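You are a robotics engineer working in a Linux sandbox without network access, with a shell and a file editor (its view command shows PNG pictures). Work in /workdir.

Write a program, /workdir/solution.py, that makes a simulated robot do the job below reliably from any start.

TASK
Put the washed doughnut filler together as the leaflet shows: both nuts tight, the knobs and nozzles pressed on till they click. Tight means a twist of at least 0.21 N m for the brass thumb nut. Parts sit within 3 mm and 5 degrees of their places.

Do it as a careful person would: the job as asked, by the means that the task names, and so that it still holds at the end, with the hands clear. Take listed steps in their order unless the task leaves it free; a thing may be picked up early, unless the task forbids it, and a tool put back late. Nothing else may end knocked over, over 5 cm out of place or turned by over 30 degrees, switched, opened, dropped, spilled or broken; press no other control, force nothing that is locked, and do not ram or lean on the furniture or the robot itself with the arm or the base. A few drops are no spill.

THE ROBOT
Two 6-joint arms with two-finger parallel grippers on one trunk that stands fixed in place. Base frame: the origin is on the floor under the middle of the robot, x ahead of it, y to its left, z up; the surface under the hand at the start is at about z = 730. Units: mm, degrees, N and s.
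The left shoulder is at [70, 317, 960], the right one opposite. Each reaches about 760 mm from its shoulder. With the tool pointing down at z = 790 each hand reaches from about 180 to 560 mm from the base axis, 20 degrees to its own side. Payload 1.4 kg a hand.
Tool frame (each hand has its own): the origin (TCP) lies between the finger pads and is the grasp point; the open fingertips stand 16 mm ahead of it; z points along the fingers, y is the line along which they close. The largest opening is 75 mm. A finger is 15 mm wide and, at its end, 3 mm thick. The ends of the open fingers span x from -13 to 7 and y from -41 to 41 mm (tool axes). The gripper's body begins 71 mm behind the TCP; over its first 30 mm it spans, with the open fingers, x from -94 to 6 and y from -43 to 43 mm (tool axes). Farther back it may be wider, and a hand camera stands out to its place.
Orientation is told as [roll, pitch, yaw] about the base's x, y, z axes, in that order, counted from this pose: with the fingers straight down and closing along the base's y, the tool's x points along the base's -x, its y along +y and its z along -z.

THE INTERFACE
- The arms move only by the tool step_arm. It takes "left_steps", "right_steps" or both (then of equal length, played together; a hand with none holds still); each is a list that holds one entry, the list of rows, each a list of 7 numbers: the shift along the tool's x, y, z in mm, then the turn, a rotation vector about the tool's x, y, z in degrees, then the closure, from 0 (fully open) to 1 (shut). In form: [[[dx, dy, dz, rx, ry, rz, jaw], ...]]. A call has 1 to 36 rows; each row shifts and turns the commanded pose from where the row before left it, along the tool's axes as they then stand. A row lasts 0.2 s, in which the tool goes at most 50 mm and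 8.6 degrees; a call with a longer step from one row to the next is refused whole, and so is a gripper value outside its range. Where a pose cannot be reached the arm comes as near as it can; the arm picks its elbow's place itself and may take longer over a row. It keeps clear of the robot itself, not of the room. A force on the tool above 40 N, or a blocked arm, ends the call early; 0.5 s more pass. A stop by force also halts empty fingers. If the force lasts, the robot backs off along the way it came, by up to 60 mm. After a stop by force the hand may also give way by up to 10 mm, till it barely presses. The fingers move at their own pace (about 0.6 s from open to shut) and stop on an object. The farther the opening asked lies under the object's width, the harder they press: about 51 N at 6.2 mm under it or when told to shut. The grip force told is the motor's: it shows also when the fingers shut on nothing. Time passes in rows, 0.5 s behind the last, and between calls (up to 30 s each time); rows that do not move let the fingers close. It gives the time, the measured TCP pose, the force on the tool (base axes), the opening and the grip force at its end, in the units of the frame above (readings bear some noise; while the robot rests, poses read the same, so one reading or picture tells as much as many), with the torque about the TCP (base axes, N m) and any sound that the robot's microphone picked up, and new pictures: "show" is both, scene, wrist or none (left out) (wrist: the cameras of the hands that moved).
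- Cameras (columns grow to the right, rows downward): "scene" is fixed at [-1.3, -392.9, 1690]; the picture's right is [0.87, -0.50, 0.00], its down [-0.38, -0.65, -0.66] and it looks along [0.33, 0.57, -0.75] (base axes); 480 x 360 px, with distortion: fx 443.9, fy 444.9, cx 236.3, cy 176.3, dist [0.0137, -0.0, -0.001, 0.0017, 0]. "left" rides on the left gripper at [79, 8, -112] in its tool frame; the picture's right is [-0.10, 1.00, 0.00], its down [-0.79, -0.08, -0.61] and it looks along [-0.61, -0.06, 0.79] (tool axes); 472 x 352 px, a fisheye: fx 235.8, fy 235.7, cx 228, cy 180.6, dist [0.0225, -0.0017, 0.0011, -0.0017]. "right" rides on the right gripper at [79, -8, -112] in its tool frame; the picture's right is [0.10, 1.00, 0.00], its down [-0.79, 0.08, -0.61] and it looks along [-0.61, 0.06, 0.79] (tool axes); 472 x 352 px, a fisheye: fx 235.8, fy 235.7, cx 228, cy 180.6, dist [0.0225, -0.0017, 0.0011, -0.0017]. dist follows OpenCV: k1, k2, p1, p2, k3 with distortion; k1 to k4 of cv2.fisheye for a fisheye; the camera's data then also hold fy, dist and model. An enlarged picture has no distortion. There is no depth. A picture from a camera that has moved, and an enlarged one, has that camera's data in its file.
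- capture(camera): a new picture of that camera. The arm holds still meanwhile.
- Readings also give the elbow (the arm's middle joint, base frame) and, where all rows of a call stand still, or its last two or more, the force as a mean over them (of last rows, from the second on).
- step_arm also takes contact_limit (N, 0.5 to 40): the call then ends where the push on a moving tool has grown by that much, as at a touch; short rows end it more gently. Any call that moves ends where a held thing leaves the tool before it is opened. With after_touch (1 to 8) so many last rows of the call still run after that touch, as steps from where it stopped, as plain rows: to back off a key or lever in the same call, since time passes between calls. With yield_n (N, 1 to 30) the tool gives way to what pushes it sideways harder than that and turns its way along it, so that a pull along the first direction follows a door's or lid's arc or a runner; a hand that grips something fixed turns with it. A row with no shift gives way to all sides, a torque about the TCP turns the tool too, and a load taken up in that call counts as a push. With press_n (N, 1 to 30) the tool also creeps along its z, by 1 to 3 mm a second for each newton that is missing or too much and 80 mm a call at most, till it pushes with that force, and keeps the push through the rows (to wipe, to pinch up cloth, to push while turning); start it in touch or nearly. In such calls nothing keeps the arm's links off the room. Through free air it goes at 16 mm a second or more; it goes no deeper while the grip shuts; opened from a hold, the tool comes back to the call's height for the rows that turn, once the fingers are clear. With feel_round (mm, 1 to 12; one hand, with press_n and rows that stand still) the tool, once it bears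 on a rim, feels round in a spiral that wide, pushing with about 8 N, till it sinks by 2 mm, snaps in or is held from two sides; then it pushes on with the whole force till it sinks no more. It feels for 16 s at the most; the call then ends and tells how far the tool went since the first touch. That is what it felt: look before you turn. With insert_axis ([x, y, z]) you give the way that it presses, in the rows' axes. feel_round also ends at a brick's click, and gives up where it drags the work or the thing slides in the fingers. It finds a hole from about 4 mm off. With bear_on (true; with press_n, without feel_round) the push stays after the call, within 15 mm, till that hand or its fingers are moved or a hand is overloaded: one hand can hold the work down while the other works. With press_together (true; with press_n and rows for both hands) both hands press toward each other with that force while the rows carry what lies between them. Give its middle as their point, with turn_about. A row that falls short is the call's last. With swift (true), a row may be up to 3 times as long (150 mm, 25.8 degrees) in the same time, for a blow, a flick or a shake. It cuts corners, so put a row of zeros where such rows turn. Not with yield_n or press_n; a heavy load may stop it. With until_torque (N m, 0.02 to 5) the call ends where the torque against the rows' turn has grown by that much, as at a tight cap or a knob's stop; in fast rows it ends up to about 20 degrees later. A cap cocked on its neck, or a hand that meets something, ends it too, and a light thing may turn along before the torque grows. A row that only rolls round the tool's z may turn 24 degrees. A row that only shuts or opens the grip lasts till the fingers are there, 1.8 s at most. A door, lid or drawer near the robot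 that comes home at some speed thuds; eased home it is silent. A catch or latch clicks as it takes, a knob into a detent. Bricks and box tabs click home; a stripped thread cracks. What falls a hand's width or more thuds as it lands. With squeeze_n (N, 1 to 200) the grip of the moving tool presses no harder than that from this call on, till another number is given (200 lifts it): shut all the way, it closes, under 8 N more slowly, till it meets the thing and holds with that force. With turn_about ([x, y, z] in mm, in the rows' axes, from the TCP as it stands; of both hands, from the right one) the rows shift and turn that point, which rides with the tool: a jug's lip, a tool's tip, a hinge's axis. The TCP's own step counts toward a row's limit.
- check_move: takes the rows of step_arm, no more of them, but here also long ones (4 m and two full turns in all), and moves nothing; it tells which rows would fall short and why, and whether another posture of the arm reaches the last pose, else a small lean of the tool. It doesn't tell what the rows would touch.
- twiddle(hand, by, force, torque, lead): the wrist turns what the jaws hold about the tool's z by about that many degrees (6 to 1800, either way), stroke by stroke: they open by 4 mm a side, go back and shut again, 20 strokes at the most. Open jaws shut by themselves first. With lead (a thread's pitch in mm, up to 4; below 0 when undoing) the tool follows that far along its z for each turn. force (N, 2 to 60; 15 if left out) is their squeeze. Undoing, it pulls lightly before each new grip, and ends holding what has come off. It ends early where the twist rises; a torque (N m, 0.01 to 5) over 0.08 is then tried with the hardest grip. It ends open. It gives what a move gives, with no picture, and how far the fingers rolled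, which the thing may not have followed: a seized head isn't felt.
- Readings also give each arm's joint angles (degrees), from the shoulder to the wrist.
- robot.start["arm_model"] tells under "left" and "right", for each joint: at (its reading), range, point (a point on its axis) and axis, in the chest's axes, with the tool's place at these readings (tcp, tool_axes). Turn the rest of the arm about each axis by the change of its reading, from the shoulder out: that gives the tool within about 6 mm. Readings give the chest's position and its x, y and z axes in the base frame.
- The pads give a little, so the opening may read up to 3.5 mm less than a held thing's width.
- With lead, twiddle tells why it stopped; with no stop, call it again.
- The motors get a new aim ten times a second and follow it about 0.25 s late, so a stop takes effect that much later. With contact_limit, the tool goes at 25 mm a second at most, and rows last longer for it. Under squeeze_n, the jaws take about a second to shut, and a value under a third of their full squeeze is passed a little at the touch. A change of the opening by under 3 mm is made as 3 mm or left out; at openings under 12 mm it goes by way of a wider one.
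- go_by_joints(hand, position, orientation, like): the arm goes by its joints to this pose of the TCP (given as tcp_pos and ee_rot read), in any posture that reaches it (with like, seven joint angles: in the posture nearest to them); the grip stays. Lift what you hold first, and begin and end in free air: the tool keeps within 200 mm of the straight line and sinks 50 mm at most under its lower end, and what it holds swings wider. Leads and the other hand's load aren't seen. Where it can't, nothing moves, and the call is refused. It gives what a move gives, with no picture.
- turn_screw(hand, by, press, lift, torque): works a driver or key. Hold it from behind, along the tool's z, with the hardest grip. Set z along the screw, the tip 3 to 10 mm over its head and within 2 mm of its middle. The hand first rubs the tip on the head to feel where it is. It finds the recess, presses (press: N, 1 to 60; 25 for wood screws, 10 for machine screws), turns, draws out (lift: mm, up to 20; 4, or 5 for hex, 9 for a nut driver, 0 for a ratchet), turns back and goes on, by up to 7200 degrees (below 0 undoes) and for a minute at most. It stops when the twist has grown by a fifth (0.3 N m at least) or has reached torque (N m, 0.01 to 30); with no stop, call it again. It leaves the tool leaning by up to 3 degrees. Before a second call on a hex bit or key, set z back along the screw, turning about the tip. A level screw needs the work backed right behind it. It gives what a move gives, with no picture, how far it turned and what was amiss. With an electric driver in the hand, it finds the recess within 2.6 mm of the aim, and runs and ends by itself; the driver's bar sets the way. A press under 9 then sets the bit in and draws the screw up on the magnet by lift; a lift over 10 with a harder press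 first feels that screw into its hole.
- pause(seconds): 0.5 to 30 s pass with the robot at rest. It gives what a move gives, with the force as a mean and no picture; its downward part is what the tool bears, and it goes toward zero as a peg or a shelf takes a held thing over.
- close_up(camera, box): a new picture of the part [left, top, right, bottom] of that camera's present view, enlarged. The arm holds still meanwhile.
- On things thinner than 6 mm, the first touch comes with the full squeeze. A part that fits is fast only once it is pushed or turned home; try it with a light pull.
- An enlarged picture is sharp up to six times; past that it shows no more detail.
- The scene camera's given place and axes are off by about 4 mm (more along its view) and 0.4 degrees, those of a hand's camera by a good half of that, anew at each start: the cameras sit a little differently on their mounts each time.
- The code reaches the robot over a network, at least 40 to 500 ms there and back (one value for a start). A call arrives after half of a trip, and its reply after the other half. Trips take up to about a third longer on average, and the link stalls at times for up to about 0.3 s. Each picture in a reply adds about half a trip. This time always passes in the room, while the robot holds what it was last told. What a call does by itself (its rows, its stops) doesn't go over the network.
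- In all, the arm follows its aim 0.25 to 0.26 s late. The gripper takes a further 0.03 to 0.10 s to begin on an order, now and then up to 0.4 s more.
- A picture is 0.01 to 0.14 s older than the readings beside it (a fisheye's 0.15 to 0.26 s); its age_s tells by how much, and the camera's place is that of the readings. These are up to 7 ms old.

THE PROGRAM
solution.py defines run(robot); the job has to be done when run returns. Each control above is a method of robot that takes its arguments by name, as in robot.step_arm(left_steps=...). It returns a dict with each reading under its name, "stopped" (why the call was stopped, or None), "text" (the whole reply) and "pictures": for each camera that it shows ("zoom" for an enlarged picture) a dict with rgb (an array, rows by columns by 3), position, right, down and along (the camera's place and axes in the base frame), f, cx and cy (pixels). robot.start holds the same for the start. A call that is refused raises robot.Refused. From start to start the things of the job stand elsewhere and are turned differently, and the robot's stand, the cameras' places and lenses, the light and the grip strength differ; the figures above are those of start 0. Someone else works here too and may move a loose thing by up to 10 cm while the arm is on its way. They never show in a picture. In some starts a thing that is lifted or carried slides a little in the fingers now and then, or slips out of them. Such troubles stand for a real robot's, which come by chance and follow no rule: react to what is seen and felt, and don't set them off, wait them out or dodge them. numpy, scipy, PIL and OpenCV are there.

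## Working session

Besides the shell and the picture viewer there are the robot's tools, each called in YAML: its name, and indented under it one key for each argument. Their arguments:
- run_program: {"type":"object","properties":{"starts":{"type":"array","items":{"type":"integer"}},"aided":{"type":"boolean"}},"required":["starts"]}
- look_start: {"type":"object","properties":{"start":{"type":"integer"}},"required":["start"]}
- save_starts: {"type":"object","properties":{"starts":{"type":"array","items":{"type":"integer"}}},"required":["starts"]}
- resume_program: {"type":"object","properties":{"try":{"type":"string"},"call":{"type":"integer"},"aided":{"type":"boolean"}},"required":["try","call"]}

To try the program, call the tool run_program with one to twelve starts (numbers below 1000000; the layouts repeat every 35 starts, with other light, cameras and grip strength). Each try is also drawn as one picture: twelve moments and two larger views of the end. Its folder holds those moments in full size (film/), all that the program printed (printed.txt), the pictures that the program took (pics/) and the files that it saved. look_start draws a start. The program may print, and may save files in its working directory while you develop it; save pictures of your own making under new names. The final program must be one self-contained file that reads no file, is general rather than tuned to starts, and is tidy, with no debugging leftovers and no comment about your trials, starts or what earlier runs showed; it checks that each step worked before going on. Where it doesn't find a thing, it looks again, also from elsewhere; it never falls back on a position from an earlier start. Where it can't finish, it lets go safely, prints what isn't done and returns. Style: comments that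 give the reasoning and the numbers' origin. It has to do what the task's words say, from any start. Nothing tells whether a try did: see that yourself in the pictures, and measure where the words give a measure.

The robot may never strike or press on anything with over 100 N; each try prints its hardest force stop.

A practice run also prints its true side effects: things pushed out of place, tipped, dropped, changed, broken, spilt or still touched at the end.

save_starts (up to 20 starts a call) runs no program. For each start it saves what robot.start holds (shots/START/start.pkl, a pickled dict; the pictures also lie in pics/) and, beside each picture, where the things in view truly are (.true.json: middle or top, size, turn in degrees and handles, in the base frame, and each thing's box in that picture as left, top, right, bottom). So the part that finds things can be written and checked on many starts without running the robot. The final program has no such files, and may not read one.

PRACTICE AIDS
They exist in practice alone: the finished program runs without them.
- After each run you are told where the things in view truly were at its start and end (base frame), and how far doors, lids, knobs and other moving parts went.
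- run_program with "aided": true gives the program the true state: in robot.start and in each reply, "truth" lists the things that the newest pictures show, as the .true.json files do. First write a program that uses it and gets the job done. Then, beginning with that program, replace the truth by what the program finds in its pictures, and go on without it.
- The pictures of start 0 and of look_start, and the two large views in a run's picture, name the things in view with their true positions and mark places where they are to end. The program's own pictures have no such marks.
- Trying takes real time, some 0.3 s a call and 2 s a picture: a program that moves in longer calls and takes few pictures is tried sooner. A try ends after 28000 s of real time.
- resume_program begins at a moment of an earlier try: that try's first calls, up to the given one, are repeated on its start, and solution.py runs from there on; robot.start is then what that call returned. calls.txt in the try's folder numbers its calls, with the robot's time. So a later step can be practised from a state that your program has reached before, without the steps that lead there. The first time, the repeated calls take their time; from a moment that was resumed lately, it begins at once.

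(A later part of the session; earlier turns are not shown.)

```bash
cd /workdir && cat src/e_scene.py src/c_parts.py
```

```text
# ---------------------------------------------------------------------------------------------
# What is where. The arms' links, the cameras and all things form a tree of frames whose small
# errors are the state of one Kalman filter; each picture corrects them by the edges it shows.
# ---------------------------------------------------------------------------------------------
class Frame:
    """A pose within a parent: a known motion (a joint, say), then a part that is estimated."""

    def __init__(self, parent, local, slot=None, shape=None):
        self.parent, self.local, self.slot, self.shape = parent, local, slot, shape
        self.motion = np.eye(4)
        self.pivot = place_of(local).copy()

    @property
    def base(self):
        return self.parent.pose @ self.motion if self.parent else self.motion

    @property
    def pose(self):
        return self.base @ self.local


class Scene:
    SIZE = 6 * 52

    def __init__(self):
        self.frames = []
        self.cov = np.zeros((self.SIZE, self.SIZE))
        self.things = []     # the frames that fill space
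        self.anchor = self.add(None, np.eye(4), [0] * 6, BODY)    # bolted down: all else is told from it

    def add(self, parent, local, doubt, shape=None):
        start = 6 * len(self.frames)
        self.frames.append(Frame(parent, local, slice(start, start + 6), shape))
        self.reset(self.frames[-1], parent, local, doubt)
        return self.frames[-1]

    def reset(self, frame, parent, local, doubt, pivot=None):
        """Start a frame afresh; doubt is along and about the parent's axes, in mm and degrees."""
        frame.parent, frame.local = parent, local
        frame.pivot = place_of(local).copy() if pivot is None else pivot
        self.cov[frame.slot] = self.cov[:, frame.slot] = 0
        self.loosen(frame, doubt)

    def set_down(self, frame, pose, doubt):
        self.reset(frame, self.anchor, inverse(self.anchor.pose) @ pose, doubt)

    def lose(self, part):
        """Stop counting on a part. Its frame stays where it was last, as a hint for the search."""
        self.set_down(part, part.pose, [0] * 6)
        self.things.remove(part)

    def loosen(self, frame, doubt):
        self.cov[frame.slot, frame.slot] += np.diag(np.square(doubt))

    def fade(self, frame, share, doubt):
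        """Keep only a share of what is known of an error that is `doubt` in size."""
        frame.local = between(np.eye(4), frame.local, share)
        self.cov[frame.slot] *= share
        self.cov[:, frame.slot] *= share
        self.loosen(frame, np.multiply(doubt, np.sqrt(1 - share ** 2)))

    def save(self):
        return self.cov.copy(), [(f, f.parent, f.local, f.pivot) for f in self.frames]

    def restore(self, state):
        self.cov = state[0].copy()
        for frame, parent, local, pivot in state[1]:
            frame.parent, frame.local, frame.pivot = parent, local, pivot

    def solids(self, without=()):
        return [s for thing in self.things if thing not in without for s in thing.shape.solids_at(thing.pose)]

    def lever(self, frame, about):
        """The matrix that turns the state into this frame's twist about a point."""
        matrix = np.zeros((6, self.SIZE))
        while frame:
            if frame.slot:
                base = frame.base
                axes, arm = base[:3, :3], about - apply(base, frame.pivot[None])[0]
                block = matrix[:, frame.slot]
                block[:3, :3] = block[3:, 3:] = axes
                block[:3, 3:] = np.radians(np.cross(axes.T, arm).T)
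            frame = frame.parent
        return matrix

    def samples(self, view, things, solids):
        """For each thing, which of its edge samples the view should show."""
        points = [thing.shape.outline(thing.pose, view.eye)[0] for thing in things]
        joined = np.concatenate(points)
        seen = view.shows(joined)
        seen[seen] = in_sight(solids, joined[seen], view.eye)
        return np.split(seen, np.cumsum([len(p) for p in points])[:-1])

    def first_guess(self, things, view):
        """The state that explains the sideways shift at which the things' edges match best."""
        masks = self.samples(view, things, self.solids())
        points, tangents = (np.concatenate(a)[np.concatenate(masks)][::3]
                            for a in zip(*[thing.shape.outline(thing.pose, view.eye) for thing in things]))
        if len(points) < 20:
            return np.zeros(self.SIZE)
        about = points.mean(0)
        across = np.linalg.svd(unit(about - view.eye)[None])[2][1:]
        row = across @ (self.lever(things[np.argmax([m.sum() for m in masks])], about) - self.lever(view.camera, about))[:3]
        cov = row @ self.cov @ row.T + 0.3 * np.eye(2)
        shifts = lattice(*[np.linspace(-4, 4, 21)] * 2)
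        shifts = shifts[norm(shifts) <= 4] @ np.linalg.cholesky(cov).T
        votes = view.votes(points, tangents, shifts @ across, 2)[0]
        return self.cov @ row.T @ np.linalg.solve(cov, shifts[np.argmax(votes)])

    def fit(self, things, views, rounds=5, widest=10.0, guess=None):
        """Correct the state by the things' edges. Gives each thing's (matched, expected) samples.

        The search for an edge is as wide as the filter's doubt at first, and narrows each round.
        """
        start = np.array([frame.local for frame in self.frames])
        pivots = np.array([frame.pivot for frame in self.frames])

        def move_to(state):
            for frame, local in zip(self.frames, nudge(start, state.reshape(-1, 6)[:len(start)], pivots)):
                frame.local = local
            for view in views:
                view.pose = view.camera.pose
            return state

        offset = move_to(np.zeros(self.SIZE) if guess is None else guess)
        others = self.solids(things)
        for count in range(rounds):
            tally = {thing: np.zeros(2) for thing in things}
            if count % 3 == 0:
                solids = others + [s for thing in things for s in thing.shape.solids_at(thing.pose)]
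                seen = [self.samples(view, things, solids) for view in views]
            rows, misses = [np.zeros((1, self.SIZE))], [np.zeros(1)]
            for view, masks in zip(views, seen):
                for thing, mask in zip(things, masks):
                    if mask.sum() >= 4:
                        width = max(0, 1 - count / (rounds - 2))
                        row, miss, matched = self.measure(view, thing, mask, widest, width)
                        rows.append(row)
                        misses.append(miss)
                        tally[thing] += matched
            rows, misses = np.concatenate(rows), np.concatenate(misses)
            spread = self.cov @ rows.T
            gain = np.linalg.solve(rows @ spread + np.eye(len(rows)), spread.T).T
            offset = move_to(gain @ (misses + rows @ offset))
        self.cov -= gain @ spread.T
        self.cov = (self.cov + self.cov.T) / 2
        return tally

    def measure(self, view, thing, mask, widest, width):
        """One thing's edges in one view, boiled down to six equations of unit variance."""
        points, tangents = (a[mask] for a in thing.shape.outline(thing.pose, view.eye))
        lines = view.lines(points, tangents)
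        moved = view.project(points[:, None] + 0.1 * np.eye(3)) - lines[0][:, None]
        per_mm = (moved * lines[2][:, None]).sum(2) / 0.1
        about = points.mean(0)
        jacobian = np.hstack([per_mm, np.radians(np.cross(points - about, per_mm))])
        lever = self.lever(thing, about) - self.lever(view.camera, about)
        spread = np.sqrt(((jacobian @ (lever @ self.cov @ lever.T)) * jacobian).sum(1).clip(0))
        # In the end an edge may be off by a pixel, or by the 0.4 mm that the shapes are true to.
        least = np.hypot(1.0, 0.4 * norm(per_mm))
        doubt = least * np.maximum(1, np.minimum(1.3 * spread, widest) / least) ** width
        miss, weight = view.edges_near(lines, doubt)
        scale = 0.6 * np.sqrt(weight) / doubt    # neighbouring samples share their errors
        packed = np.linalg.qr(np.column_stack([jacobian, miss]) * scale[:, None], mode="r")[:6]
        fresh = view.fresh[view.cell(lines[0])]
        return packed[:, :6] @ lever, packed[:, 6], (weight @ fresh, fresh.sum())

    def kept(self, view, things):
        outlines = [(*(a[mask] for a in thing.shape.outline(thing.pose, view.eye)), thing.shape.step)
                    for thing, mask in zip(things, self.samples(view, things, self.solids()))]
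        return view.kept(Frame(self.anchor, inverse(self.anchor.pose) @ view.pose), outlines)


# ---------------------------------------------------------------------------------------------
# The kit. Sizes are the parts' own, in mm, measured in pictures; where they lie is looked up.
# The body's and the trays' origins lie on the bench, x pointing away from the robot.
# ---------------------------------------------------------------------------------------------
BENCH = 730.0
ROW = (0.0, 55.0, -55.0)     # seats, spigots, holes and pockets all come at this pitch
STUDS = (102.0, -102.0)
CRADLES = ((-93.3, 74), (-93.3, 129), (41.7, 129))
# Colours as shares of red, green and blue, with the bench as white.
GREY, RED, BRASS, BLUE = (0.33, 0.33, 0.34), (0.68, 0.16, 0.16), (0.53, 0.39, 0.08), (0.15, 0.32, 0.53)


def body_shape():
    shape = Shape()
    shape.box((-32.8, 32.8), (-120.3, 120.3), (32, 75), [75], True)    # valve block
    shape.line((-32.8, -120, 32), (-32.8, 120, 32))
    shape.box((-38.5, 121), (-130, 130), (0, 6.3), [6.3])              # foot
    shape.box((-26, 106), (-100, 100), (6, 32))                        # red plinth
    shape.box((30, 116), (-76, 76), (30, 110))                         # hopper
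    shape.box((55, 119), (-82.7, 82.7), (100, 135.5), [135.5])
    for y in ROW:   # a barrel's seat, and the spigot in front of it
        shape.ring((0, y, 75), 19.2)
        shape.lathe([(11, 32.8, 11, 37), (5, 37, 5, 51)], [(11, 37), (3.7, 52.6)],
                    shift((0, y, 50.6)) @ turn(Y, -90))
    for y in STUDS:
        shape.lathe([(3.3, 75, 3.3, 136), (4, 136, 4, 151)], [(3.4, 152)], shift(y * Y))
    return shape


def deep_tray_shape():
    shape = Shape(7)
    shape.box((-85.2, 205.3), (-87.5, 87.5), (0, 20), [0.8, 20])
    for y in ROW:
        shape.ring((-60, y, 20), 6.9)
        shape.ring((75, y, 20), 20)
    return shape


def flat_tray_shape():
    shape = Shape(7)
    shape.box((-140, 140.5), (-86.2, 154.6), (0, 11.7), [0.8, 11.7])
    for x in (-30, 30):   # rails under the plate and the bar
        shape.box((x - 4, x + 4), (-85, 28), (11, 24))
    for x, y in CRADLES:   # a rib under each nozzle's tube
        shape.box((x - 18, x - 12), (y - 8, y + 8), (11, 16))
    return shape


def leaflet_shape():
    """The leaflet on its stand, leaning back by 30 degrees: its outline and printed grid."""
    shape, lean = Shape(12), turn(Y, 30)
    shape.box((0, 20), (-214, 214), (0, 306), frame=lean)
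    lines = [((-213, z), (213, z)) for z in (3, 100, 188, 276, 305)]
    lines += [((y, low), (y, 276)) for y, low in ((213, 3), (101.5, 12), (0, 100), (-101.5, 100), (-213, 3))]
    for ends in lines:
        shape.line(*apply(lean, np.array([(0, y, z) for y, z in ends])))
    return shape


def room_shape():
    """What stands round the body, which is bolted to the bench: bench, walls, the other kit."""
    shape = Shape(12)
    shape.box((-500, 500), (-1100, 560), (-300, 0))    # the hand is not to go under its level either
    shape.line((-225, -450, 0), (-225, 520, 0))
    shape.box((-800, 500), (525, 600), (-40, 800))
    shape.box((480, 530), (-1100, 560), (-40, 800))
    shape.box((-180, 400), (-1000, -465), (0, 25))
    shape.box((-150, 400), (-1000, -480), (0, 90))
    return shape


def stand_shape():
    """The robot's own stand, in the base frame: as large as check_move takes it to be."""
    shape = Shape()
    shape.box((-150, 167), (-440, 440), (763, 860))
    shape.lathe([(35, 860, 35, 1700)])
    for y in (300, -300):
        shape.lathe([(50, 860, 50, 930), (70, 930, 70, 1030)], frame=shift((60, y, 0)))
    return shape


# The loose parts have their origin in their middle and their z upward as they are put on.
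def ball_shape():
    shape = Shape()
    shape.radius = 9.5
    shape.lathe([(6.5, -6.5, 6.5, 6.5)])
    shape.cones = []
    return shape


def barrel_shape():
    """The wall mirrors the bench and hardly shows, so most samples go to the rim and the hole."""
    shape = Shape(5, 6)
    shape.lathe([(18, -30, 18, 30)])
    for r, z, count, face in (17.9, 29.4, 24, 0), (14.3, 29.6, 40, 1), (17.9, -29.4, 24, 0), (6.9, -30, 20, -1):
        shape.ring(z * Z, r, count=count, face=face)
    return shape


def nut_shape():
    shape = Shape(3)
    shape.lathe([(14.4, -3, 14.4, 8), (8, -8, 8, -3)], [(14.4, 8), (14.4, -3), (7.5, -8)])
    for side in 1, -1:
        shape.ring(8 * side * Z, 4.4, face=side)
    return shape


def piston_shape():
    shape = Shape(4)
    shape.lathe([(13.5, -59.5, 13.5, 36), (3.7, 36, 3.7, 58)], [(13.5, 36), (2.6, 59.5), (13.5, -58.5)])
    return shape


def knob_shape():
    shape = Shape(3)
    shape.lathe([(10.8, -12.5, 10.8, 2), (11.8, 2, 11.8, 9), (12, 9, 8, 12.5)], [(10.8, -11.2), (11.8, 9)])
    return shape


def nozzle_shape():
    shape = Shape(4)
    shape.lathe([(11, -35, 11, -13), (11, -13, 3.9, -5.2), (3.9, -5.2, 3.9, 27), (3.9, 27, 2.7, 35)],
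                [(11, -34.7), (11, -19.2), (2.7, 35), (1.9, 35)])
    return shape


def tips_shape():
    shape = Shape()
    shape.lathe([(4, -3, 4, 3)])
    return shape


def slab_shape(width, length, holes):
    shape = Shape()
    shape.box((-width / 2, width / 2), (-length / 2, length / 2), (-6, 6), [-5.7, 5.7])
    for y, r in holes:
        shape.ring((0, y, 6), r, face=1)
    return shape


class Kind:
    """A sort of part: shape, colour, the poses that look the same, and the ways it can rest."""

    def __init__(self, name, shape, colour, size, weight, holds, is_round=True, lying=90):
        self.name, self.shape, self.colour, self.size = name, shape, np.array(colour), np.array(size, float)
        self.weight, self.is_round = weight, is_round     # in N
        self.holds = holds     # where along its length it may be gripped, its width there, and a cost
        # How far it is lifted straight up: out of a holder, or just off the bench.
        self.lift = (10 if name in ("ball", "barrel", "nut") else 25) * Z
        self.spins = turn(Z, np.arange(0, 360, 15 if is_round else 180))
        if shape.radius:
            self.spins = (self.spins[:, None] @ turn(Y, [-50, -45, -40, -35, -30, -20, -10, 0, 10, 20, 30, 35, 40, 45, 50])).reshape(-1, 4, 4)
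        # It rests upright, lying or, if it has no thin end, upside down.
        self.rests = [np.eye(4), turn(Y, lying), turn(X, 180)][:1 if shape.radius else 2 if size[2] > 2 * size[0] else 3]

    def height(self, pose):
        """How far the part's middle is above its lowest point."""
        up = pose[2, :3]
        if not self.shape.cones:
            return self.shape.radius or np.abs(up) @ self.size / 2
        return (np.reshape([cone[1:] for cone in self.shape.cones], (-1, 2)) @ [norm(up[:2]), -up[2]]).max()


BODY, LEAFLET, ROOM, STAND = body_shape(), leaflet_shape(), room_shape(), stand_shape()
DEEP_TRAY, FLAT_TRAY = deep_tray_shape(), flat_tray_shape()
BALL = Kind("ball", ball_shape(), RED, (19, 19, 19), 0, [(0, 19, 0)])
BARREL = Kind("barrel", barrel_shape(), GREY, (36, 36, 60), 1.8, [(16, 36, 0), (0, 36, 0.3), (-16, 36, 3)])
NUT = Kind("nut", nut_shape(), BRASS, (28, 28, 16), 0.6, [(2.5, 28, 0), (5, 28, 3), (0, 28, 3)])
PISTON = Kind("piston", piston_shape(), GREY, (27, 27, 119), 0.7, [(24, 27, 0), (0, 27, 1)])
KNOB = Kind("knob", knob_shape(), GREY, (24, 24, 25), 0.1, [(3, 24, 0)])
NOZZLE = Kind("nozzle", nozzle_shape(), GREY, (22, 22, 70), 0.1,
              [(-22, 22, 0), (4, 7.8, 0.5), (24, 7.8, 1), (27, 7.8, 1.2), (30, 7.8, 2)],
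              lying=99.8)    # on the bench it rests on its cup and its tip
PLATE = Kind("plate", slab_shape(50, 236, [(y, 14.4) for y in ROW] + [(y, 4.8) for y in STUDS]),
             GREY, (50, 236, 12), 2.5, [(0, 50, 0), (12, 50, 1), (-12, 50, 1)], False)
BAR = Kind("bar", slab_shape(26, 150, [(y, 4.8) for y in ROW]),
           RED, (26, 150, 12), 0.6, [(y, 26, abs(y) / 25) for y in (0, 14, -14, 52, -52)], False)
TIPS = Kind("fingertips", tips_shape(), GREY, (14, 14, 6), 0, [])    # the shut ones, as a thing to push with
# The radius of a ring that only a part's foot has: a hole, or a boss that may stand out by 5 mm.
MARKS = {BARREL: (6.9, [0]), NUT: (7.6, [0, 2.5, 5])}
KINDS = [BALL, NUT, BAR, PLATE, PISTON, NOZZLE, KNOB, BARREL]    # the easiest to see come first

# What each tray is made to hold, and where.
DEEP_TRAY_HOLDS = ([(KNOB, shift((0, y, 32.5))) for y in ROW]
                   + [(PISTON, shift((165, y, 65.5))) for y in ROW])
FLAT_TRAY_HOLDS = ([(PLATE, shift((0, 0, 30)) @ turn(Z, 90)), (BAR, shift((0, -68, 30)) @ turn(Z, 90))]
                   + [(NOZZLE, shift((x, y, 20.3)) @ turn(Y, -90)) for x, y in CRADLES])
```

```bash
cd /workdir && cat src/g_search.py; cat dev/harness.py; cat lg
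```

```text
# ---------------------------------------------------------------------------------------------
# Finding things: outlines are tried all over the bench, and the best few are fitted.
# ---------------------------------------------------------------------------------------------
def visible_outline(group, eye, most, others=()):
    """Up to `most` edge samples that a group of (shape, pose) shows to the eye, past other solids."""
    points, tangents = (np.concatenate(a) for a in zip(*[shape.outline(pose, eye) for shape, pose in group]))
    seen = np.flatnonzero(in_sight([*others, *(s for shape, pose in group for s in shape.solids_at(pose))], points, eye))
    seen = seen[np.linspace(0, len(seen) - 1, min(most, len(seen))).astype(int)]
    return points[seen], tangents[seen]


def peaks(scores, places, count, apart):
    """The indices of the best scores whose places are at least `apart` from each other."""
    scores, found = scores.copy(), []
    while len(found) < count and len(scores) and scores.max() > 0:
        found.append(np.argmax(scores))
        scores[norm(places - places[found[-1]]) < apart] = 0
    return found


def find_fixture(scene, views, frames, xs, ys, share=0.37):
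    """Look for the body, a tray (with what it holds) or the leaflet, within these ranges."""
    for view in views:
        view.pose = view.camera.pose
    places = lattice(np.arange(*xs, 6), np.arange(*ys, 6), [BENCH])
    places = places[np.any([view.shows(places) for view in views], 0)]
    if not len(places):
        return
    middle, yaws, votes = places.mean(0), np.arange(-24, 25, 4), []
    for yaw in yaws:
        frames[0].local = shift(middle) @ turn(Z, yaw)
        group = [(frame.shape, frame.pose) for frame in frames]
        sums, counts = np.sum([view.votes(*visible_outline(group, view.eye, 160), places - middle, 3)
                               for view in views], 0)
        votes.append(sums / np.maximum(160, counts.max()))
    votes, before, results = np.array(votes), scene.save(), []
    for i in peaks(votes.max(0) - 0.15, places, 3, 12):
        pose = shift(places[i]) @ turn(Z, yaws[votes[:, i].argmax()])
        scene.reset(frames[0], None, pose, (30, 30, 0.2, 0.05, 0.05, 6))
        tally = scene.fit(scene.things + frames, views, 8, 4)
        matched, expected = sum(tally[frame] for frame in frames)
        note("fixture", frames[0].pose, votes[:, i].max(), matched, expected)
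        # A true match finds about half of its edges, a false one under a third.
        if matched > share * expected and expected > 0.3 * sum(len(frame.shape.edges) for frame in frames):
            results.append((matched, scene.save()))
        scene.restore(before)
    if results:
        scene.restore(max(results, key=lambda result: result[0])[1])
        scene.things += frames
    for view in views:
        view.pose = view.camera.pose


def floor_at(solids, places):
    """The height of what a part would rest on at these places: the highest level top."""
    floor = np.full(len(places), BENCH)
    for frame, half, is_round in solids:
        if not is_round and frame[2, 2] > 0.99 and half[2] < 100:
            over = (np.abs((places - place_of(frame)) @ frame[:3, :2]) < half[:2]).all(1)
            floor[over] = np.maximum(floor[over], frame[2, 3] + half[2])
    return floor


def attitudes_of(kind):
    """The ways a part may lie, as (turn, whether it leans on something)."""
    ways = []
    for rest in kind.rests:
        upright = kind.is_round and abs(rest[2, 2]) > 0.5
        ways += [(turn(Z, yaw) @ rest, False) for yaw in ([0] if upright else range(0, 360 if kind is NOZZLE else 180, 15))]
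    if kind.is_round and kind is not BALL:
        ways += [(turn(Z, yaw) @ turn(Y, tilt), True)
                 for tilt, step in ((25, 45), (63, 24)) for yaw in range(0, 360, step)]
    return ways


def guesses(kind, views, solids, places):
    """For each place, the level and the leaning pose that the views support best, with scores."""
    floor = floor_at(solids, places)
    middles = np.column_stack([places[:, :2], floor + kind.size.min() / 2 + 0.3 * np.ptp(kind.size)])
    room = gap(solids, middles, 12)
    seen = np.array([(room > 0.3 * kind.size.min()) & view.shows(middles) & (norm(middles - view.eye) < 620)
                     for view in views])
    for row, view in zip(seen, views):
        row[row] = in_sight(solids, middles[row], view.eye)
    tints, busy = (np.sum(seen * values, 0) / np.maximum(seen.sum(0), 1) for values in (
        [view.tint(middles, kind.colour) for view in views], [view.busy(middles) for view in views]))
    wanted = (tints > (0.15 if (kind.colour == GREY).all() else 0.35)) & (busy > 0.04)
    raised = [solid for solid in solids if solid[1].max() < 400]
    by_a_prop = np.abs(gap(raised, places + 8 * Z)) < 0.4 * kind.size.max()
    scores, poses = np.zeros((2, len(places))), shift([places, places])
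    tiles = (places[:, :2] // 80) @ [1000, 1]
    for tile in np.unique(tiles[wanted]):
        cells = np.flatnonzero(wanted & (tiles == tile))
        middle = middles[cells].mean(0)
        merit = [row[cells].mean() / norm(view.eye - middle) ** 2 for row, view in zip(seen, views)]
        chosen = [i for i in np.argsort(merit)[-4:] if merit[i]]
        for attitude, leans in attitudes_of(kind):
            if leans and not by_a_prop[cells].any():
                continue
            spots = np.column_stack([places[cells, :2], floor[cells] + kind.height(attitude)])
            if leans:   # its low end is then on the bench
                spots[:, 2] = BENCH + kind.height(attitude)
            total = np.zeros((2, len(cells)))
            for i in chosen:
                outline = visible_outline([(kind.shape, shift(middle) @ attitude)], views[i].eye, 40)
                total += views[i].votes(*outline, spots - middle, 2) * seen[i, cells]
            score, row = total[0] / (total[1] + 20) * (by_a_prop[cells] | (not leans)), int(leans)
            better = score > scores[row, cells]
            scores[row, cells[better]], poses[row, cells[better]] = score[better], shift(spots[better]) @ attitude
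    return scores, poses


def likeness(scene, part, views):
    """How well the views bear out a part, from 0 to 1: by its edges, and by its colour.

    Print and patterns match any outline in part, so what matches as well beside it counts less.
    Any two straight edges match the sides of a round part, so its rims have to match as well.
    """
    others, skin = scene.solids([part]), apply(part.pose, part.shape.skin)
    matched, expected, tints = np.zeros(2), np.full(2, 8.0), [[0.0]]    # of all samples, and of the rims'
    for view in views:
        mask = scene.samples(view, [part], others + part.shape.solids_at(part.pose))[0]
        if mask.any():
            pixels, along, across = view.lines(*(a[mask] for a in part.shape.outline(part.pose, view.eye)))
            doubt = np.hypot(1.1, 0.45 * view.focal[0] / norm(view.eye - place_of(part.pose)))
            here, *beside = (view.edges_near((pixels + 5 * doubt * way[:2], along, across),
                                             np.full(len(pixels), doubt))[1] for way in (0 * X, *circle(5)))
            fresh = view.fresh[view.cell(pixels)] * (np.flatnonzero(mask) < [[np.inf], [len(part.shape.edges) or np.inf]])
            matched, expected = matched + fresh @ (here - 0.8 * np.mean(beside, 0)), expected + fresh.sum(1)
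        tints.append(view.tint(skin[view.shows(skin) & in_sight(others, skin, view.eye)], part.kind.colour))
    return min(matched / expected * [1, 1.6]) * min(1, 0.2 + 1.5 * np.concatenate(tints).mean())


PLAIN = 0.17   # seen from close by, a part has a likeness of 0.25 or more, and an empty place under 0.1


def can_rest(part, solids):
    """Whether a part is outside all solids and, if it is not level, has something to lean on."""
    hull = apply(part.pose, part.shape.hull)
    gaps, tilt = gap(solids, hull), angle(part.pose[:3, 2], Z)
    leans = part.kind is not BALL and abs((tilt + 45) % 90 - 45) > 13
    return -5 < gaps.min() < 6 and (not leans or gaps[hull[:, 2] > hull[:, 2].min() + 7].min() < 6)


# Doubts about a part: in its holder, somehow in a hole, askew in one, lying level, or leaning.
SEATED, SUNK, ASKEW = (0.7, 0.7, 0.3, 0.5, 0.5, 0.5), (1.5, 1.5, 3, 3, 3, 2), (3, 3, 3, 6, 6, 6)
LEVEL, LEANING = (3, 3, 1, 1, 1, 8), (4, 4, 4, 10, 10, 10)


def nearest(views, solids, point):
    """The five views that show a point best."""
    return sorted((view for view in views if view.shows(point)),
                  key=lambda view: (norm(view.eye - point) + 300 * (not in_sight(solids, point, view.eye))) / view.focal[0])[:5]


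def settle(scene, part, pose, doubt, views, widest=3):
    """Fit a part from a guess at how it lies. Gives its likeness."""
    solids = scene.solids([part])
    views = nearest(views, solids, place_of(pose))
    scene.set_down(part, pose, doubt)
    scene.fit([part], views, 6, widest)
    return likeness(scene, part, views) * (doubt in (SUNK, ASKEW) or can_rest(part, solids))


def likely_starts(scene, part, views, shifts, turns, count):
    """Of the poses in its parent that these shifts and turns give a part, those that the views support best."""
    turned, others = nudge(part.local, np.hstack([0 * turns, turns]), place_of(part.local)), scene.solids([part])
    votes = np.zeros((len(turns), 1)) - 0.2 * norm(shifts)    # along a line of sight, the least shift is to win
    for view in views:
        for row, local in zip(votes, turned):
            outline = visible_outline([(part.shape, part.base @ local)], view.eye, 120, others + view.screens)
            row += view.votes(*outline, shifts @ part.base[:3, :3].T, 3 if view.fisheye is None else 2)[0]
    return [shift(shifts[i]) @ turned[votes[:, i].argmax()] for i in peaks(votes.max(0), shifts, count, 2)]


def refit(scene, part, doubt, views, shifts, turns=np.zeros((1, 3))):
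    """Fit a part from where it is expected and from the likeliest other poses. Gives its likeness."""
    before, expected, results = scene.save(), part.local, []
    enlarged = [view for view in views if view.fisheye is None]
    for local in [expected, *likely_starts(scene, part, enlarged, shifts, turns, 4)]:
        scene.reset(part, part.parent, local, doubt)
        samples = scene.fit([part], views, 6, 5)[part][1]
        # The farther from the expected pose, the better it has to match, the more so with few samples.
        moved = norm(twist_between(expected, part.local, place_of(expected)) * [1, 1, 1, 0.4, 0.4, 0.4])
        results.append((likeness(scene, part, views), moved * (0.006 + 0.5 / (samples + 10)), scene.save()))
        scene.restore(before)
    score, _, state = max(results, key=lambda result: result[0] - result[1])
    scene.restore(state)
    for view in views:
        view.pose = view.camera.pose
    note("refit", part, [r[0] for r in results] + [-likeness(scene, part, [view]) for view in enlarged], enlarged)
    return max(score, likeness(scene, part, [view for view in views if not view.screens]))


def find_near(scene, part, views, pose, doubt, chance):
    """How a part may lie that is only roughly at this pose, as (likeness, pose, doubt)."""
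    scene.set_down(part, pose, doubt)
    # Turns that move the part's ends by some 14 mm, many of them about one axis alone.
    turns = chance.normal(0, min(25, 1600 / part.kind.size.max()), (120, 3)) * (chance.random((120, 3)) < 0.6)
    shifts = lattice(*[range(-27, 28, 3) if doubt is ASKEW else range(-12, 13, 2)] * 2, (-10, -5, 0, 5))
    starts = likely_starts(scene, part, nearest(views, scene.solids([part]), place_of(pose))[:4], shifts, turns, 3)
    return [(0.85 * settle(scene, part, part.base @ local, doubt, views), part.pose, doubt) for local in starts]


def find_part(scene, part, views, places, tries):
    """Where such a part may lie, as (likeness, pose, doubt)."""
    scores, poses = guesses(part.kind, views, scene.solids([part]), places)
    apart, found = 0.7 * part.kind.size.min(), []
    for i in peaks(scores.max(0) - 0.1, places, tries, apart):
        near = np.flatnonzero(norm(places - places[i]) < apart)
        for row, doubt, credit in (0, LEVEL, 1), (1, LEANING, 0.85):   # a free fit flatters
            j = near[scores[row, near].argmax()]
            if scores[row, j] > 0.6 * scores[:, i].max():
                for pose in [poses[row, j], poses[row, j] @ turn(X, 180)][:len(part.kind.rests)]:
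                    found.append((credit * settle(scene, part, pose, doubt, views), part.pose, doubt))
    return found


"""Runs the sources with logging and checkpoints; resumes from a checkpoint when the robot starts mid-way."""
import os; os.environ['OMP_NUM_THREADS']='1'; os.environ['OPENBLAS_NUM_THREADS']='1'
import sys,glob,pickle,time,traceback,json,shutil
import numpy as np, cv2
cv2.setNumThreads(1)
np.set_printoptions(precision=2,suppress=True,linewidth=200)
T0=time.time()
def P(v,k): return v
for f in sorted(glob.glob(os.environ.get('SRC','/workdir/src')+'/*.py')): exec(compile(open(f).read(),f,'exec'))
G=dict(globals())
IDS={id(v):('g',k) for k,v in G.items() if isinstance(v,(Shape,Kind)) or k in('LEVEL','LEANING','SEATED','SUNK','ASKEW')}
for k,v in G.items():
    if isinstance(v,Kind): IDS[id(v.shape)]=('s',k)
S=type('S',(),dict(robot=None,job=None,n=0,f=None,pics=0,t=0))
class Pk(pickle.Pickler):
    def persistent_id(s,o):
        if isinstance(o,Rob): return ('r',0)
        if isinstance(o,Grasp):
            for k,v in G.items():
                if isinstance(v,Kind) and any(o is g for g in grasps_of(v)): return ('gr',(k,list(grasps_of(v)).index(o)))
        return IDS.get(id(o))
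class Up(pickle.Unpickler):
    def persistent_load(s,p): return S.robot if p[0]=='r' else G[p[1]] if p[0]=='g' else grasps_of(G[p[1][0]])[p[1][1]] if p[0]=='gr' else G[p[1]].shape
class Replay:
    """Gives back a run's replies in order, whatever is asked."""
    Refused=KeyError
    def __init__(s,d): s.f=open(d+'/log.pkl','rb'); s.start=s.next()[2]
    def next(s):
        n,k,r=pickle.load(s.f)
        for p in r['pictures'].values(): p['rgb']=cv2.imdecode(p['rgb'],1)
        return n,k,r
    def __getattr__(s,n):
        def f(**k):
            m,_,r=s.next(); assert m==n,(m,n); return r
        return f
def replay(d,ck=None):
    """A job on a replayed run, from its start or from a checkpoint of that same run."""
    d=glob.glob('/workdir/runs/'+d)[0]; rp=Replay(d); S.robot=Rob(rp); S.n=0
    if ck is None: S.job=Job(S.robot); return S.job
    job=restore(d+'/ck_%s.pkl'%ck); first=int(open(d+'/dev.log').readline().split()[0]) if rp.start.get('time_s',1)>0 else 0
    for _ in range(S.n-first): pickle.load(rp.f)
    return job
class Rob:
    def __init__(s,r):
        s.r=r; s.start=r.start; s.Refused=r.Refused; s.f=None if isinstance(r,Replay) else open('log.pkl','wb'); s.dump('start',{},r.start)
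    def dump(s,n,k,r):
        if not s.f: return
        r=dict(r); r['pictures']={c:{**p,'rgb':cv2.imencode('.png',p['rgb'])[1]} for c,p in r.get('pictures',{}).items()}
        pickle.dump((n,k,r),s.f); s.f.flush()
    def __getattr__(s,n):
        def f(**k):
            r=getattr(s.r,n)(**k); s.dump(n,k,r); S.n+=1; S.t=r.get('time_s',S.t)
            o={a:b for a,b in k.items() if not a.endswith('_steps') and a not in('camera','box','squeeze_n','position','orientation','hand','swift','until_torque')}
            if o or r.get('stopped'): log('  call',n,o,'STOP' if r.get('stopped') else '',r.get('stopped') or '',extra(r))
            elif n=='step_arm' and extra(r).split(' F=')[0].strip(' |'): log('  call',n,extra(r))
            return r
        return f
def extra(r):
    skip=('time_s','left_','right_','chest','left joints','right joints','stopped')
    h='left'
    return ' | '.join(l for l in r['text'].split('\n') if not l.startswith(skip))+(' F=%s T=%s w=%s'%(r.get(h+'_mean force',r.get(h+'_contact_force')),r.get(h+'_wrist_torque'),r.get(h+'_grip_width')) if 'time_s' in r else '')
def log(*a):
    if S.f: print('%4d %4.0f %3.0f %4.0f'%(S.n,S.t,time.process_time(),time.time()-T0),*a,file=S.f,flush=True)
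    else: print(*a)
def overlay(view,scene,things,sc=2,im=None,col=(0,255,0)):
    if im is None:
        im=cv2.resize(view.image,None,fx=sc,fy=sc,interpolation=cv2.INTER_CUBIC); m=cv2.resize(view.clear,None,fx=sc,fy=sc,interpolation=0)==0; im[m]=im[m]*.8+[0,0,30]
    if not things: return im
    sol=scene.solids(things)+[s for t in things for s in t.shape.solids_at(t.pose)]
    for t,m in zip(things,scene.samples(view,things,sol)):
        if not m.any(): continue
        p,tg=(a[m] for a in t.shape.outline(t.pose,view.eye)); u,al,ac=view.lines(p,tg)
        for a,b in zip(u,al):
            q=(a+.5)*sc-.5; cv2.line(im,tuple(np.round((q-1.2*b)*16).astype(int)),tuple(np.round((q+1.2*b)*16).astype(int)),col,1,cv2.LINE_AA,4)
    return im
def fmt(x):
    if isinstance(x,Frame): return '%s%s'%(x.kind.name if hasattr(x,'kind') else 'frame',fmt(x.pose))
    if isinstance(x,np.ndarray) and x.shape==(4,4): return '(%.1f,%.1f,%.1f|z %.2f,%.2f,%.2f|x %.2f,%.2f,%.2f)'%(*place_of(x),*x[:3,2],*x[:3,0])
    if isinstance(x,(float,np.floating)): return '%.2f'%x
    if isinstance(x,(list,tuple)): return '['+' '.join(fmt(y) for y in x)+']'
    if isinstance(x,(dict,View)): return ''
    return str(x)
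def snap(view,things,tag=''):
    if not S.f: return
    os.makedirs('ov',exist_ok=True)
    cv2.imwrite('ov/%04d%s.jpg'%(S.n,tag),overlay(view,S.job.scene,things,1.5)[...,::-1],[1,88])
def note(what,*a):
    if what=='look':
        arm,view,things,m,e=a; snap(view,things); log('  look',arm.side[0],'f%d'%view.focal[0],'%.2f of %d'%(m/(e+1e-9),e)); return
    if what=='inspect':
        [snap(v,[Frame(None,a[2],None,a[0].shape)],'i'+'s'*i) for i,v in enumerate(a[-1])]; log(what,a[0].kind.name,fmt(a[1]),fmt(a[2])); return
    if what=='refit':
        [snap(v,[a[0]],'r'+'s'*i) for i,v in enumerate(a[-1])]; log('  refit',fmt(a[0]),fmt(a[1])); return
    if what=='view': snap(a[0],a[1],'v'); return
    log(what,*[fmt(x) for x in a])
def checkpoint(job,name):
    for v in job.views: v.maps={}
    views=job.views
    if name!='prepared': job.views=[]
    with open('ck_%s.pkl'%name,'wb') as f: Pk(f).dump((S.n,job))
    job.views=views
    r=job.left.reply
    json.dump([S.n,S.t,r['left_tcp_pos']],open('ck_%s.json'%name,'w'))
    log('CHECKPOINT',name,'call',S.n)
def upgrade(job):
    job.left.other,job.right.other=job.right,job.left
    for a in job.left,job.right: a.snags=getattr(a,"snags",np.zeros((0,6)))
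    for a in job.left,job.right:
        if not hasattr(a,'chance'): a.chance=np.random.default_rng(0)
def restore(path):
    S.n,job=Up(open(path,'rb')).load(); S.job=job; upgrade(job)
    if not hasattr(job,'watcher'):
        r=type('R',(),dict(start=Replay(os.path.dirname(path)).start)); job.watcher=Watcher(r,job.scene,(job.left,job.right)); job.watcher.robot=S.robot
        for a in job.left,job.right: a.margin=0.8; a.lens.screens=[]
        for p in job.parts: p.has_fallen=False
        for v in job.views: v.screens=[]
    return job
def run(robot,body):
    S.robot=robot=Rob(robot); S.f=open('dev.log','w'); job=None
    if robot.start.get('time_s',1)>0:
        want=json.load(open('/workdir/dev/resume.json')); start=os.getcwd().split('start')[-1].split('_')[0]
        job=restore(want[start]); log('resumed',want[start])
    try:
        if job is None:
            job=S.job=Job(robot); job.persist(None,job.prepare); checkpoint(job,'prepared')
        if job.watcher.white is None:
            for reach in 280,130: job.look(job.watcher,apply(job.body.pose,reach*circle(8)+50*Z))
        body(job)
    except Exception:
        log(traceback.format_exc()); print(traceback.format_exc()[-400:])
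#!/bin/bash
# lg RUN START [from to] : the log without the routine lines
grep -v -e go_by -e settle -e '  look' -e ' travel ' -e 'stops so far: [0-9]* F' -e CHECKP runs/$(printf %03d $((10#$1)))_start${2:-*}/dev.log | awk -v a=${3:-0} -v b=${4:-99999} '$1>=a && $1<=b {$2="";$3="";$4="";print}' | sed -e 's/|x [-0-9.,]*)/)/g' -e 's/  */ /g' -e 's/\([0-9]\)\.[0-9]\([,|]\)/\1\2/g' -e 's/-0\.00/0/g' -e 's/0\.00/0/g'| cut -c1-${W:-130}
```

```bash
cd /workdir && for s in 77 35 30 31 28 23 24 25 26 27 29 32; do echo "== $s"; grep -e MISHAP -e STOP -e '^push' -e '^room' runs/049_start$s/dev.log | cut -c1-170 | head -30; done
```

```text
== 77
 294  512 137  958   call step_arm {} STOP stopped in row 5 (left hand): the held thing left the tool; the commanded pose is now the measured one  F=[-0.5, -1.1, 0.0] T=[
 295  513 137  959 MISHAP the barrel slipped out of the fingers
 348  596 155 1095 MISHAP the barrel does not sit right
 364  629 164 1136 MISHAP the arm did not get where it was sent
 480  832 193 1391 MISHAP a pose is out of reach
 504  883 206 1457 MISHAP a pose is out of reach
 535  948 219 1538 MISHAP a pose is out of reach
 561 1004 233 1612 MISHAP a pose is out of reach
 562 1011 234 1621   call step_arm {} STOP stopped in row 29 (left hand): the held thing left the tool; the commanded pose is now the measured one heard: thud F=[1.0, 0.0
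 563 1012 234 1622 MISHAP the piston slipped out of the fingers
== 35
 307  520 123  935 MISHAP the nut is not where it was
 657 1144 181 1744   call step_arm {} STOP stopped in row 6 (left hand): the held thing left the tool; the commanded pose is now the measured one  F=[-1.2, 0.0, -1.2] T=[
 661 1149 181 1748 MISHAP the piston slipped out of the fingers
 894 1509 252 2290 MISHAP the nozzle sticks on its way in
 920 1553 261 2354 MISHAP a pose is out of reach
 920 1553 261 2354 MISHAP a pose is out of reach
 920 1553 261 2354 MISHAP a pose is out of reach
 920 1553 261 2354 MISHAP a pose is out of reach
 920 1553 261 2354 MISHAP a pose is out of reach
 920 1553 261 2354 MISHAP a pose is out of reach
 920 1553 261 2354 MISHAP a pose is out of reach
== 30
 352  712 146 1170 MISHAP a pose is out of reach
 372  757 154 1218 MISHAP the nut lies where it cannot be got at
 403  819 174 1298 MISHAP the nut lies where it cannot be got at
 421  860 193 1348 MISHAP the nut lies where it cannot be got at
 436  892 211 1394 MISHAP the nut lies where it cannot be got at
 456  942 231 1451 MISHAP the nut lies where it cannot be got at
 474  983 248 1499 MISHAP the nut lies where it cannot be got at
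 494 1027 267 1554 MISHAP the nut lies where it cannot be got at
== 31
== 28
 270  562 146  977   call step_arm {} STOP stopped in row 7 (left hand): the held thing left the tool; the commanded pose is now the measured one  F=[0.6, 0.1, 0.9] T=[0.
 271  563 146  977 MISHAP the barrel slipped out of the fingers
 523 1025 217 1596 MISHAP the nut is not where it was
== 23
== 24
 932 1935 250 2727 MISHAP the nozzle is not where it was
== 25
 279  499 125  890 MISHAP the barrel is not where it was
 909 1595 231 2407 MISHAP the nozzle sticks on its way in
== 26
 836 1591 206 2372 MISHAP the fingers missed the nozzle
== 27
== 29
 266  517 117  901 MISHAP the nut is not where it was
 742 1431 221 2115 MISHAP the arm did not get where it was sent
 750 1477 258 2201 MISHAP the arm did not get where it was sent
== 32
 596 1140 146 1699 MISHAP the fingers missed the piston
 888 1627 206 2362   call step_arm {} STOP stopped in row 21 (left hand): the held thing left the tool; the commanded pose is now the measured one  F=[-1.2, 1.3, 1.8] T=[
 889 1628 206 2363 MISHAP the nozzle slipped out of the fingers
```

```bash
cd /workdir && W=170 ./lg 049 77 340 700 | grep -v -e twist -e refit | head -90; tail -22 runs/049_start77/dev.log | cut -c1-160
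```

```text
345 ends barrel(426,163,828|z 0,0.01,1.00) 0 0.86
348 placed [ 0.4 -0.4 1.11] 179.59
348 MISHAP the barrel does not sit right
348 plan left True 17.01 barrel(426,163,828|z 0,-0.01,-1.00) (11,0,-3|z -0.94,0,0.34) (296,323,748|z 0,1.00,0)
356 pick barrel(427,163,827|z 0.01,0,-1.00) (416,166,830|z 0.91,-0.25,-0.34) [ 0.52 0.62 -0.36 0.14 -0.15 0.05] 0.91
359 gripped 35.50 36
364 MISHAP the arm did not get where it was sent
372 inhand [-0.74 -0.09 -0.11 0.01 -1.12 -0.03] 10.92
377 plan left False 11.95 barrel(296,323,748|z 0.50,-0.87,0) (-11,0,1|z 0.98,0,-0.17) (426,163,827|z 0,0,1.00)
381 pick barrel(302,326,748|z 0.50,-0.86,0.01) (297,323,758|z 0.34,0.39,-0.85) [ 5.78 3.02 0.17 -0.28 -0.17 0.33] 1.42
387 gripped 34.50 36
394 inhand [ 1.4 -0.11 1.35 0.04 -1.43 -0.18] 7.19
398 tap [0. 0. 0.] [-0.35 -0.28 10.65] [ 0.46 -0.7 0.42] [1.40 1.60 3.10]
399 slide 2 [0.87 0.29 0.88] 0.51 [0.10 1.30 0]
400 slide 5 [ 1.06 -0.6 0.15] 0.52 [-0.50 0.90 4.40]
406 ends barrel(426,164,826|z 0.01,0,1.00) 0 0.04
406 placed [-0.18 0.39 -0.48] 0.73
406 STEP 6 put on a plate
406 plan left False 0.36 plate(419,-88,760|z 0,0,1.00) (-0,-5,6|z 0,0.34,-0.94) (426,218,859|z 0,0,1.00)
411 pick plate(419,-88,759|z -0.01,0,1.00) (414,-88,766|z 0.35,-0.01,-0.94) [-0.19 0.01 -0.35 -0.04 -0.56 -0.1 ] 7.91
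415 gripped 49.60 50
423 inhand [-2.39 -0.04 4.53 0.02 0.89 -0.11] 6.33
425 tap [0. 0. 0.] [ 0.06 -0.13 31.56] [-0.04 -0.38 24.77] [-0.60 -0.70 -1.20]
426 slide 2 [-0.46 -0.8 10.64] 0.25 [0.30 -0.40 -2.10]
427 slide 2 [ 0.7 -1.15 0.57] 0.21 [1.00 -0.20 0.40]
428 slide 2 [ 0.8 -0.95 0.47] 0.21 [0.50 -1.10 1.70]
429 slide 6 [ 0.42 -1.13 -0.16] 0.22 [0.80 0.20 4.30]
435 placed [0.71 1.33 0. ] 0.28
435 STEP 7 put on a nut
435 plan left False 1.32 nut(547,17,749|z 0.02,0,1.00) (-4,0,10|z 0.50,0,-0.87) (426,320,880|z 0,0,1.00)
440 pick nut(547,16,749|z 0.02,0,1.00) (543,16,760|z 0.48,0.01,-0.88) [-0.02 -0.16 0.74 0.01 -0.07 -0.01] 2.90
443 gripped 27.20 28
451 inhand [-0.34 0.11 -0.6 -0.02 -0.6 0.01] 9.19
455 tap [0. 0. 0.] [0.25 0.34 9.91] [ 0.37 -0.44 2.35] [-0.50 0.20 0]
456 slide 2 [ 0.36 -0.01 0.34] 0.17 [-0.70 -0.30 3.30]
457 slide 3 [ 0.26 -0.01 0.14] 0.17 [0.10 0.30 4.10]
463 placed [ 0.11 -0.05 0.98] 0.95
463 STEP 8 put on a nut
463 room []
463 push fingertips inf 130 []
463 push piston 9.42 105 [[0.26 0.97 0. ]]
467 pick piston(296,157,789|z 0,0,1.00) (294,153,821|z 0.09,0.15,-0.98) [-0.54 -0.45 0.18 0.36 0.03 0.07] 20
470 gripped 25.80 27
471 push piston 10.65 105 [[0.26 0.97 0. ]]
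480 MISHAP a pose is out of reach
485 inhand [-0.83 0.1 -0.4 0.16 -1.39 -0.03] 20
492 room []
492 push fingertips inf 130 []
492 push piston 9.89 105 [[0.26 0.97 0. ]]
496 pick piston(296,157,789|z 0,-0.01,1.00) (293,153,820|z 0.09,0.16,-0.98) [-0.19 -1.95 -0. 0.31 -0.18 -0. ] 20
499 gripped 26.00 27
500 push piston 10.85 105 [[0.26 0.97 0. ]]
504 MISHAP a pose is out of reach
512 inhand [-1.11 0.1 -2.14 -0.08 0.99 0.01] 20
517 room []
517 push fingertips inf 130 []
517 push piston 9.67 105 [[0.26 0.97 0. ]]
522 pick piston(296,322,789|z -0.01,0,1.00) (291,321,820|z 0.17,0.05,-0.98) [-0.61 -1.74 -0.47 0.24 -0.34 -0.02] 20
525 gripped 25.80 27
526 push piston 11.11 105 [[0.26 0.97 0. ]]
535 MISHAP a pose is out of reach
543 inhand [-0.72 0.14 -3.17 0.09 0.94 -0.02] 20
548 room []
548 push fingertips inf 130 []
548 push piston 9.77 105 [[0.26 0.97 0. ]]
553 pick piston(296,323,789|z 0,0,1.00) (293,321,821|z 0.15,0.09,-0.98) [ 0.28 -0.56 0.34 0.12 -0.11 0. ] 20
556 gripped 26.00 27
557 push piston 10.82 105 [[0.26 0.97 0. ]]
561 MISHAP a pose is out of reach
562 call step_arm {} STOP stopped in row 29 (left hand): the held thing left the tool; the commanded pose is now the measured one heard: thud F=[1, 0, 1.1] T=[-0.07, 0.05
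563 MISHAP the piston slipped out of the fingers
563 scan 86 3 0 0
573 inspect piston [0.23 0.39 0.39 0.15] (232,193,744|z -0.42,0.91,0)
573 room []
573 push fingertips inf 130 []
573 push piston 8.19 80 [[0. 1. 0.]]
578 pick piston(538,392,794|z 0,0,1.00) (536,396,829|z 0.18,-0.29,-0.94) [ 0.46 0.02 -0.29 0.23 0.16 0.11] 16.98
581 gripped 25.80 27
582 push piston 8.18 80 [[0. 1. 0.]]
587 scan 72 5 0.07 0.06
600 inspect nut [0 0 0 0] (588,268,738|z 0,0,1.00)
600 scan 719 10 0.02 0.02
623 inspect nut [0.48 0.48 0.48 0.34] (588,267,738|z 0,0,1.00)
633 inhand [-2.41 0.15 1.1 -0.24 2.53 0.08] 18.47
635 tap [0. 0. 0.] [-0.56 -0.21 16.49] [-0.83 -0.99 6.65] [0 0.70 -0.10]
636 slide 2 [-0.65 -0.98 0.88] 0.12 [0.70 -0.10 3.90]
637 slide 2 [-0.65 -0.98 0.88] 0.12 [2.50 0.70 4.30]
638 slide 3 [-0.74 -0.68 0.68] 0.13 [1.00 -0.20 3.80]
641 room []
641 push fingertips inf 130 []
    ~~~~^^^^^
  File "solution.py", line 8, in body
    log('STEP',i,name); job.persist(seat,action); job.done=i+1
                        ~~~~~~~~~~~^^^^^^^^^^^^^
  File "/workdir/src/k_job.py", line 364, in persist
    return action(2.0 * min(count, 4))
  File "/workdir/src/k_job.py", line 240, in fill
    part = self.transfer(there or self.loose(seat.kind), seat, whim)
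  File "/workdir/src/k_job.py", line 126, in transfer
    self.make_room(parts, whim, shunned)
    ~~~~~~~~~~~~~~^^^^^^^^^^^^^^^^^^^^^^
  File "/workdir/src/k_job.py", line 156, in make_room
    self.sweep(parts[self.chance.integers(len(parts))])
    ~~~~~~~~~~^^^^^^^^^^^^^^^^^^^^^^^^^^^^^^^^^^^^^^^^^
  File "/workdir/src/k_job.py", line 222, in sweep
    self.scene.lose(part)
    ~~~~~~~~~~~~~~~^^^^^^
  File "/workdir/src/e_scene.py", line 50, in lose
    self.things.remove(part)
    ~~~~~~~~~~~~~~~~~~^^^^^^
ValueError: list.remove(x): x not in list
```

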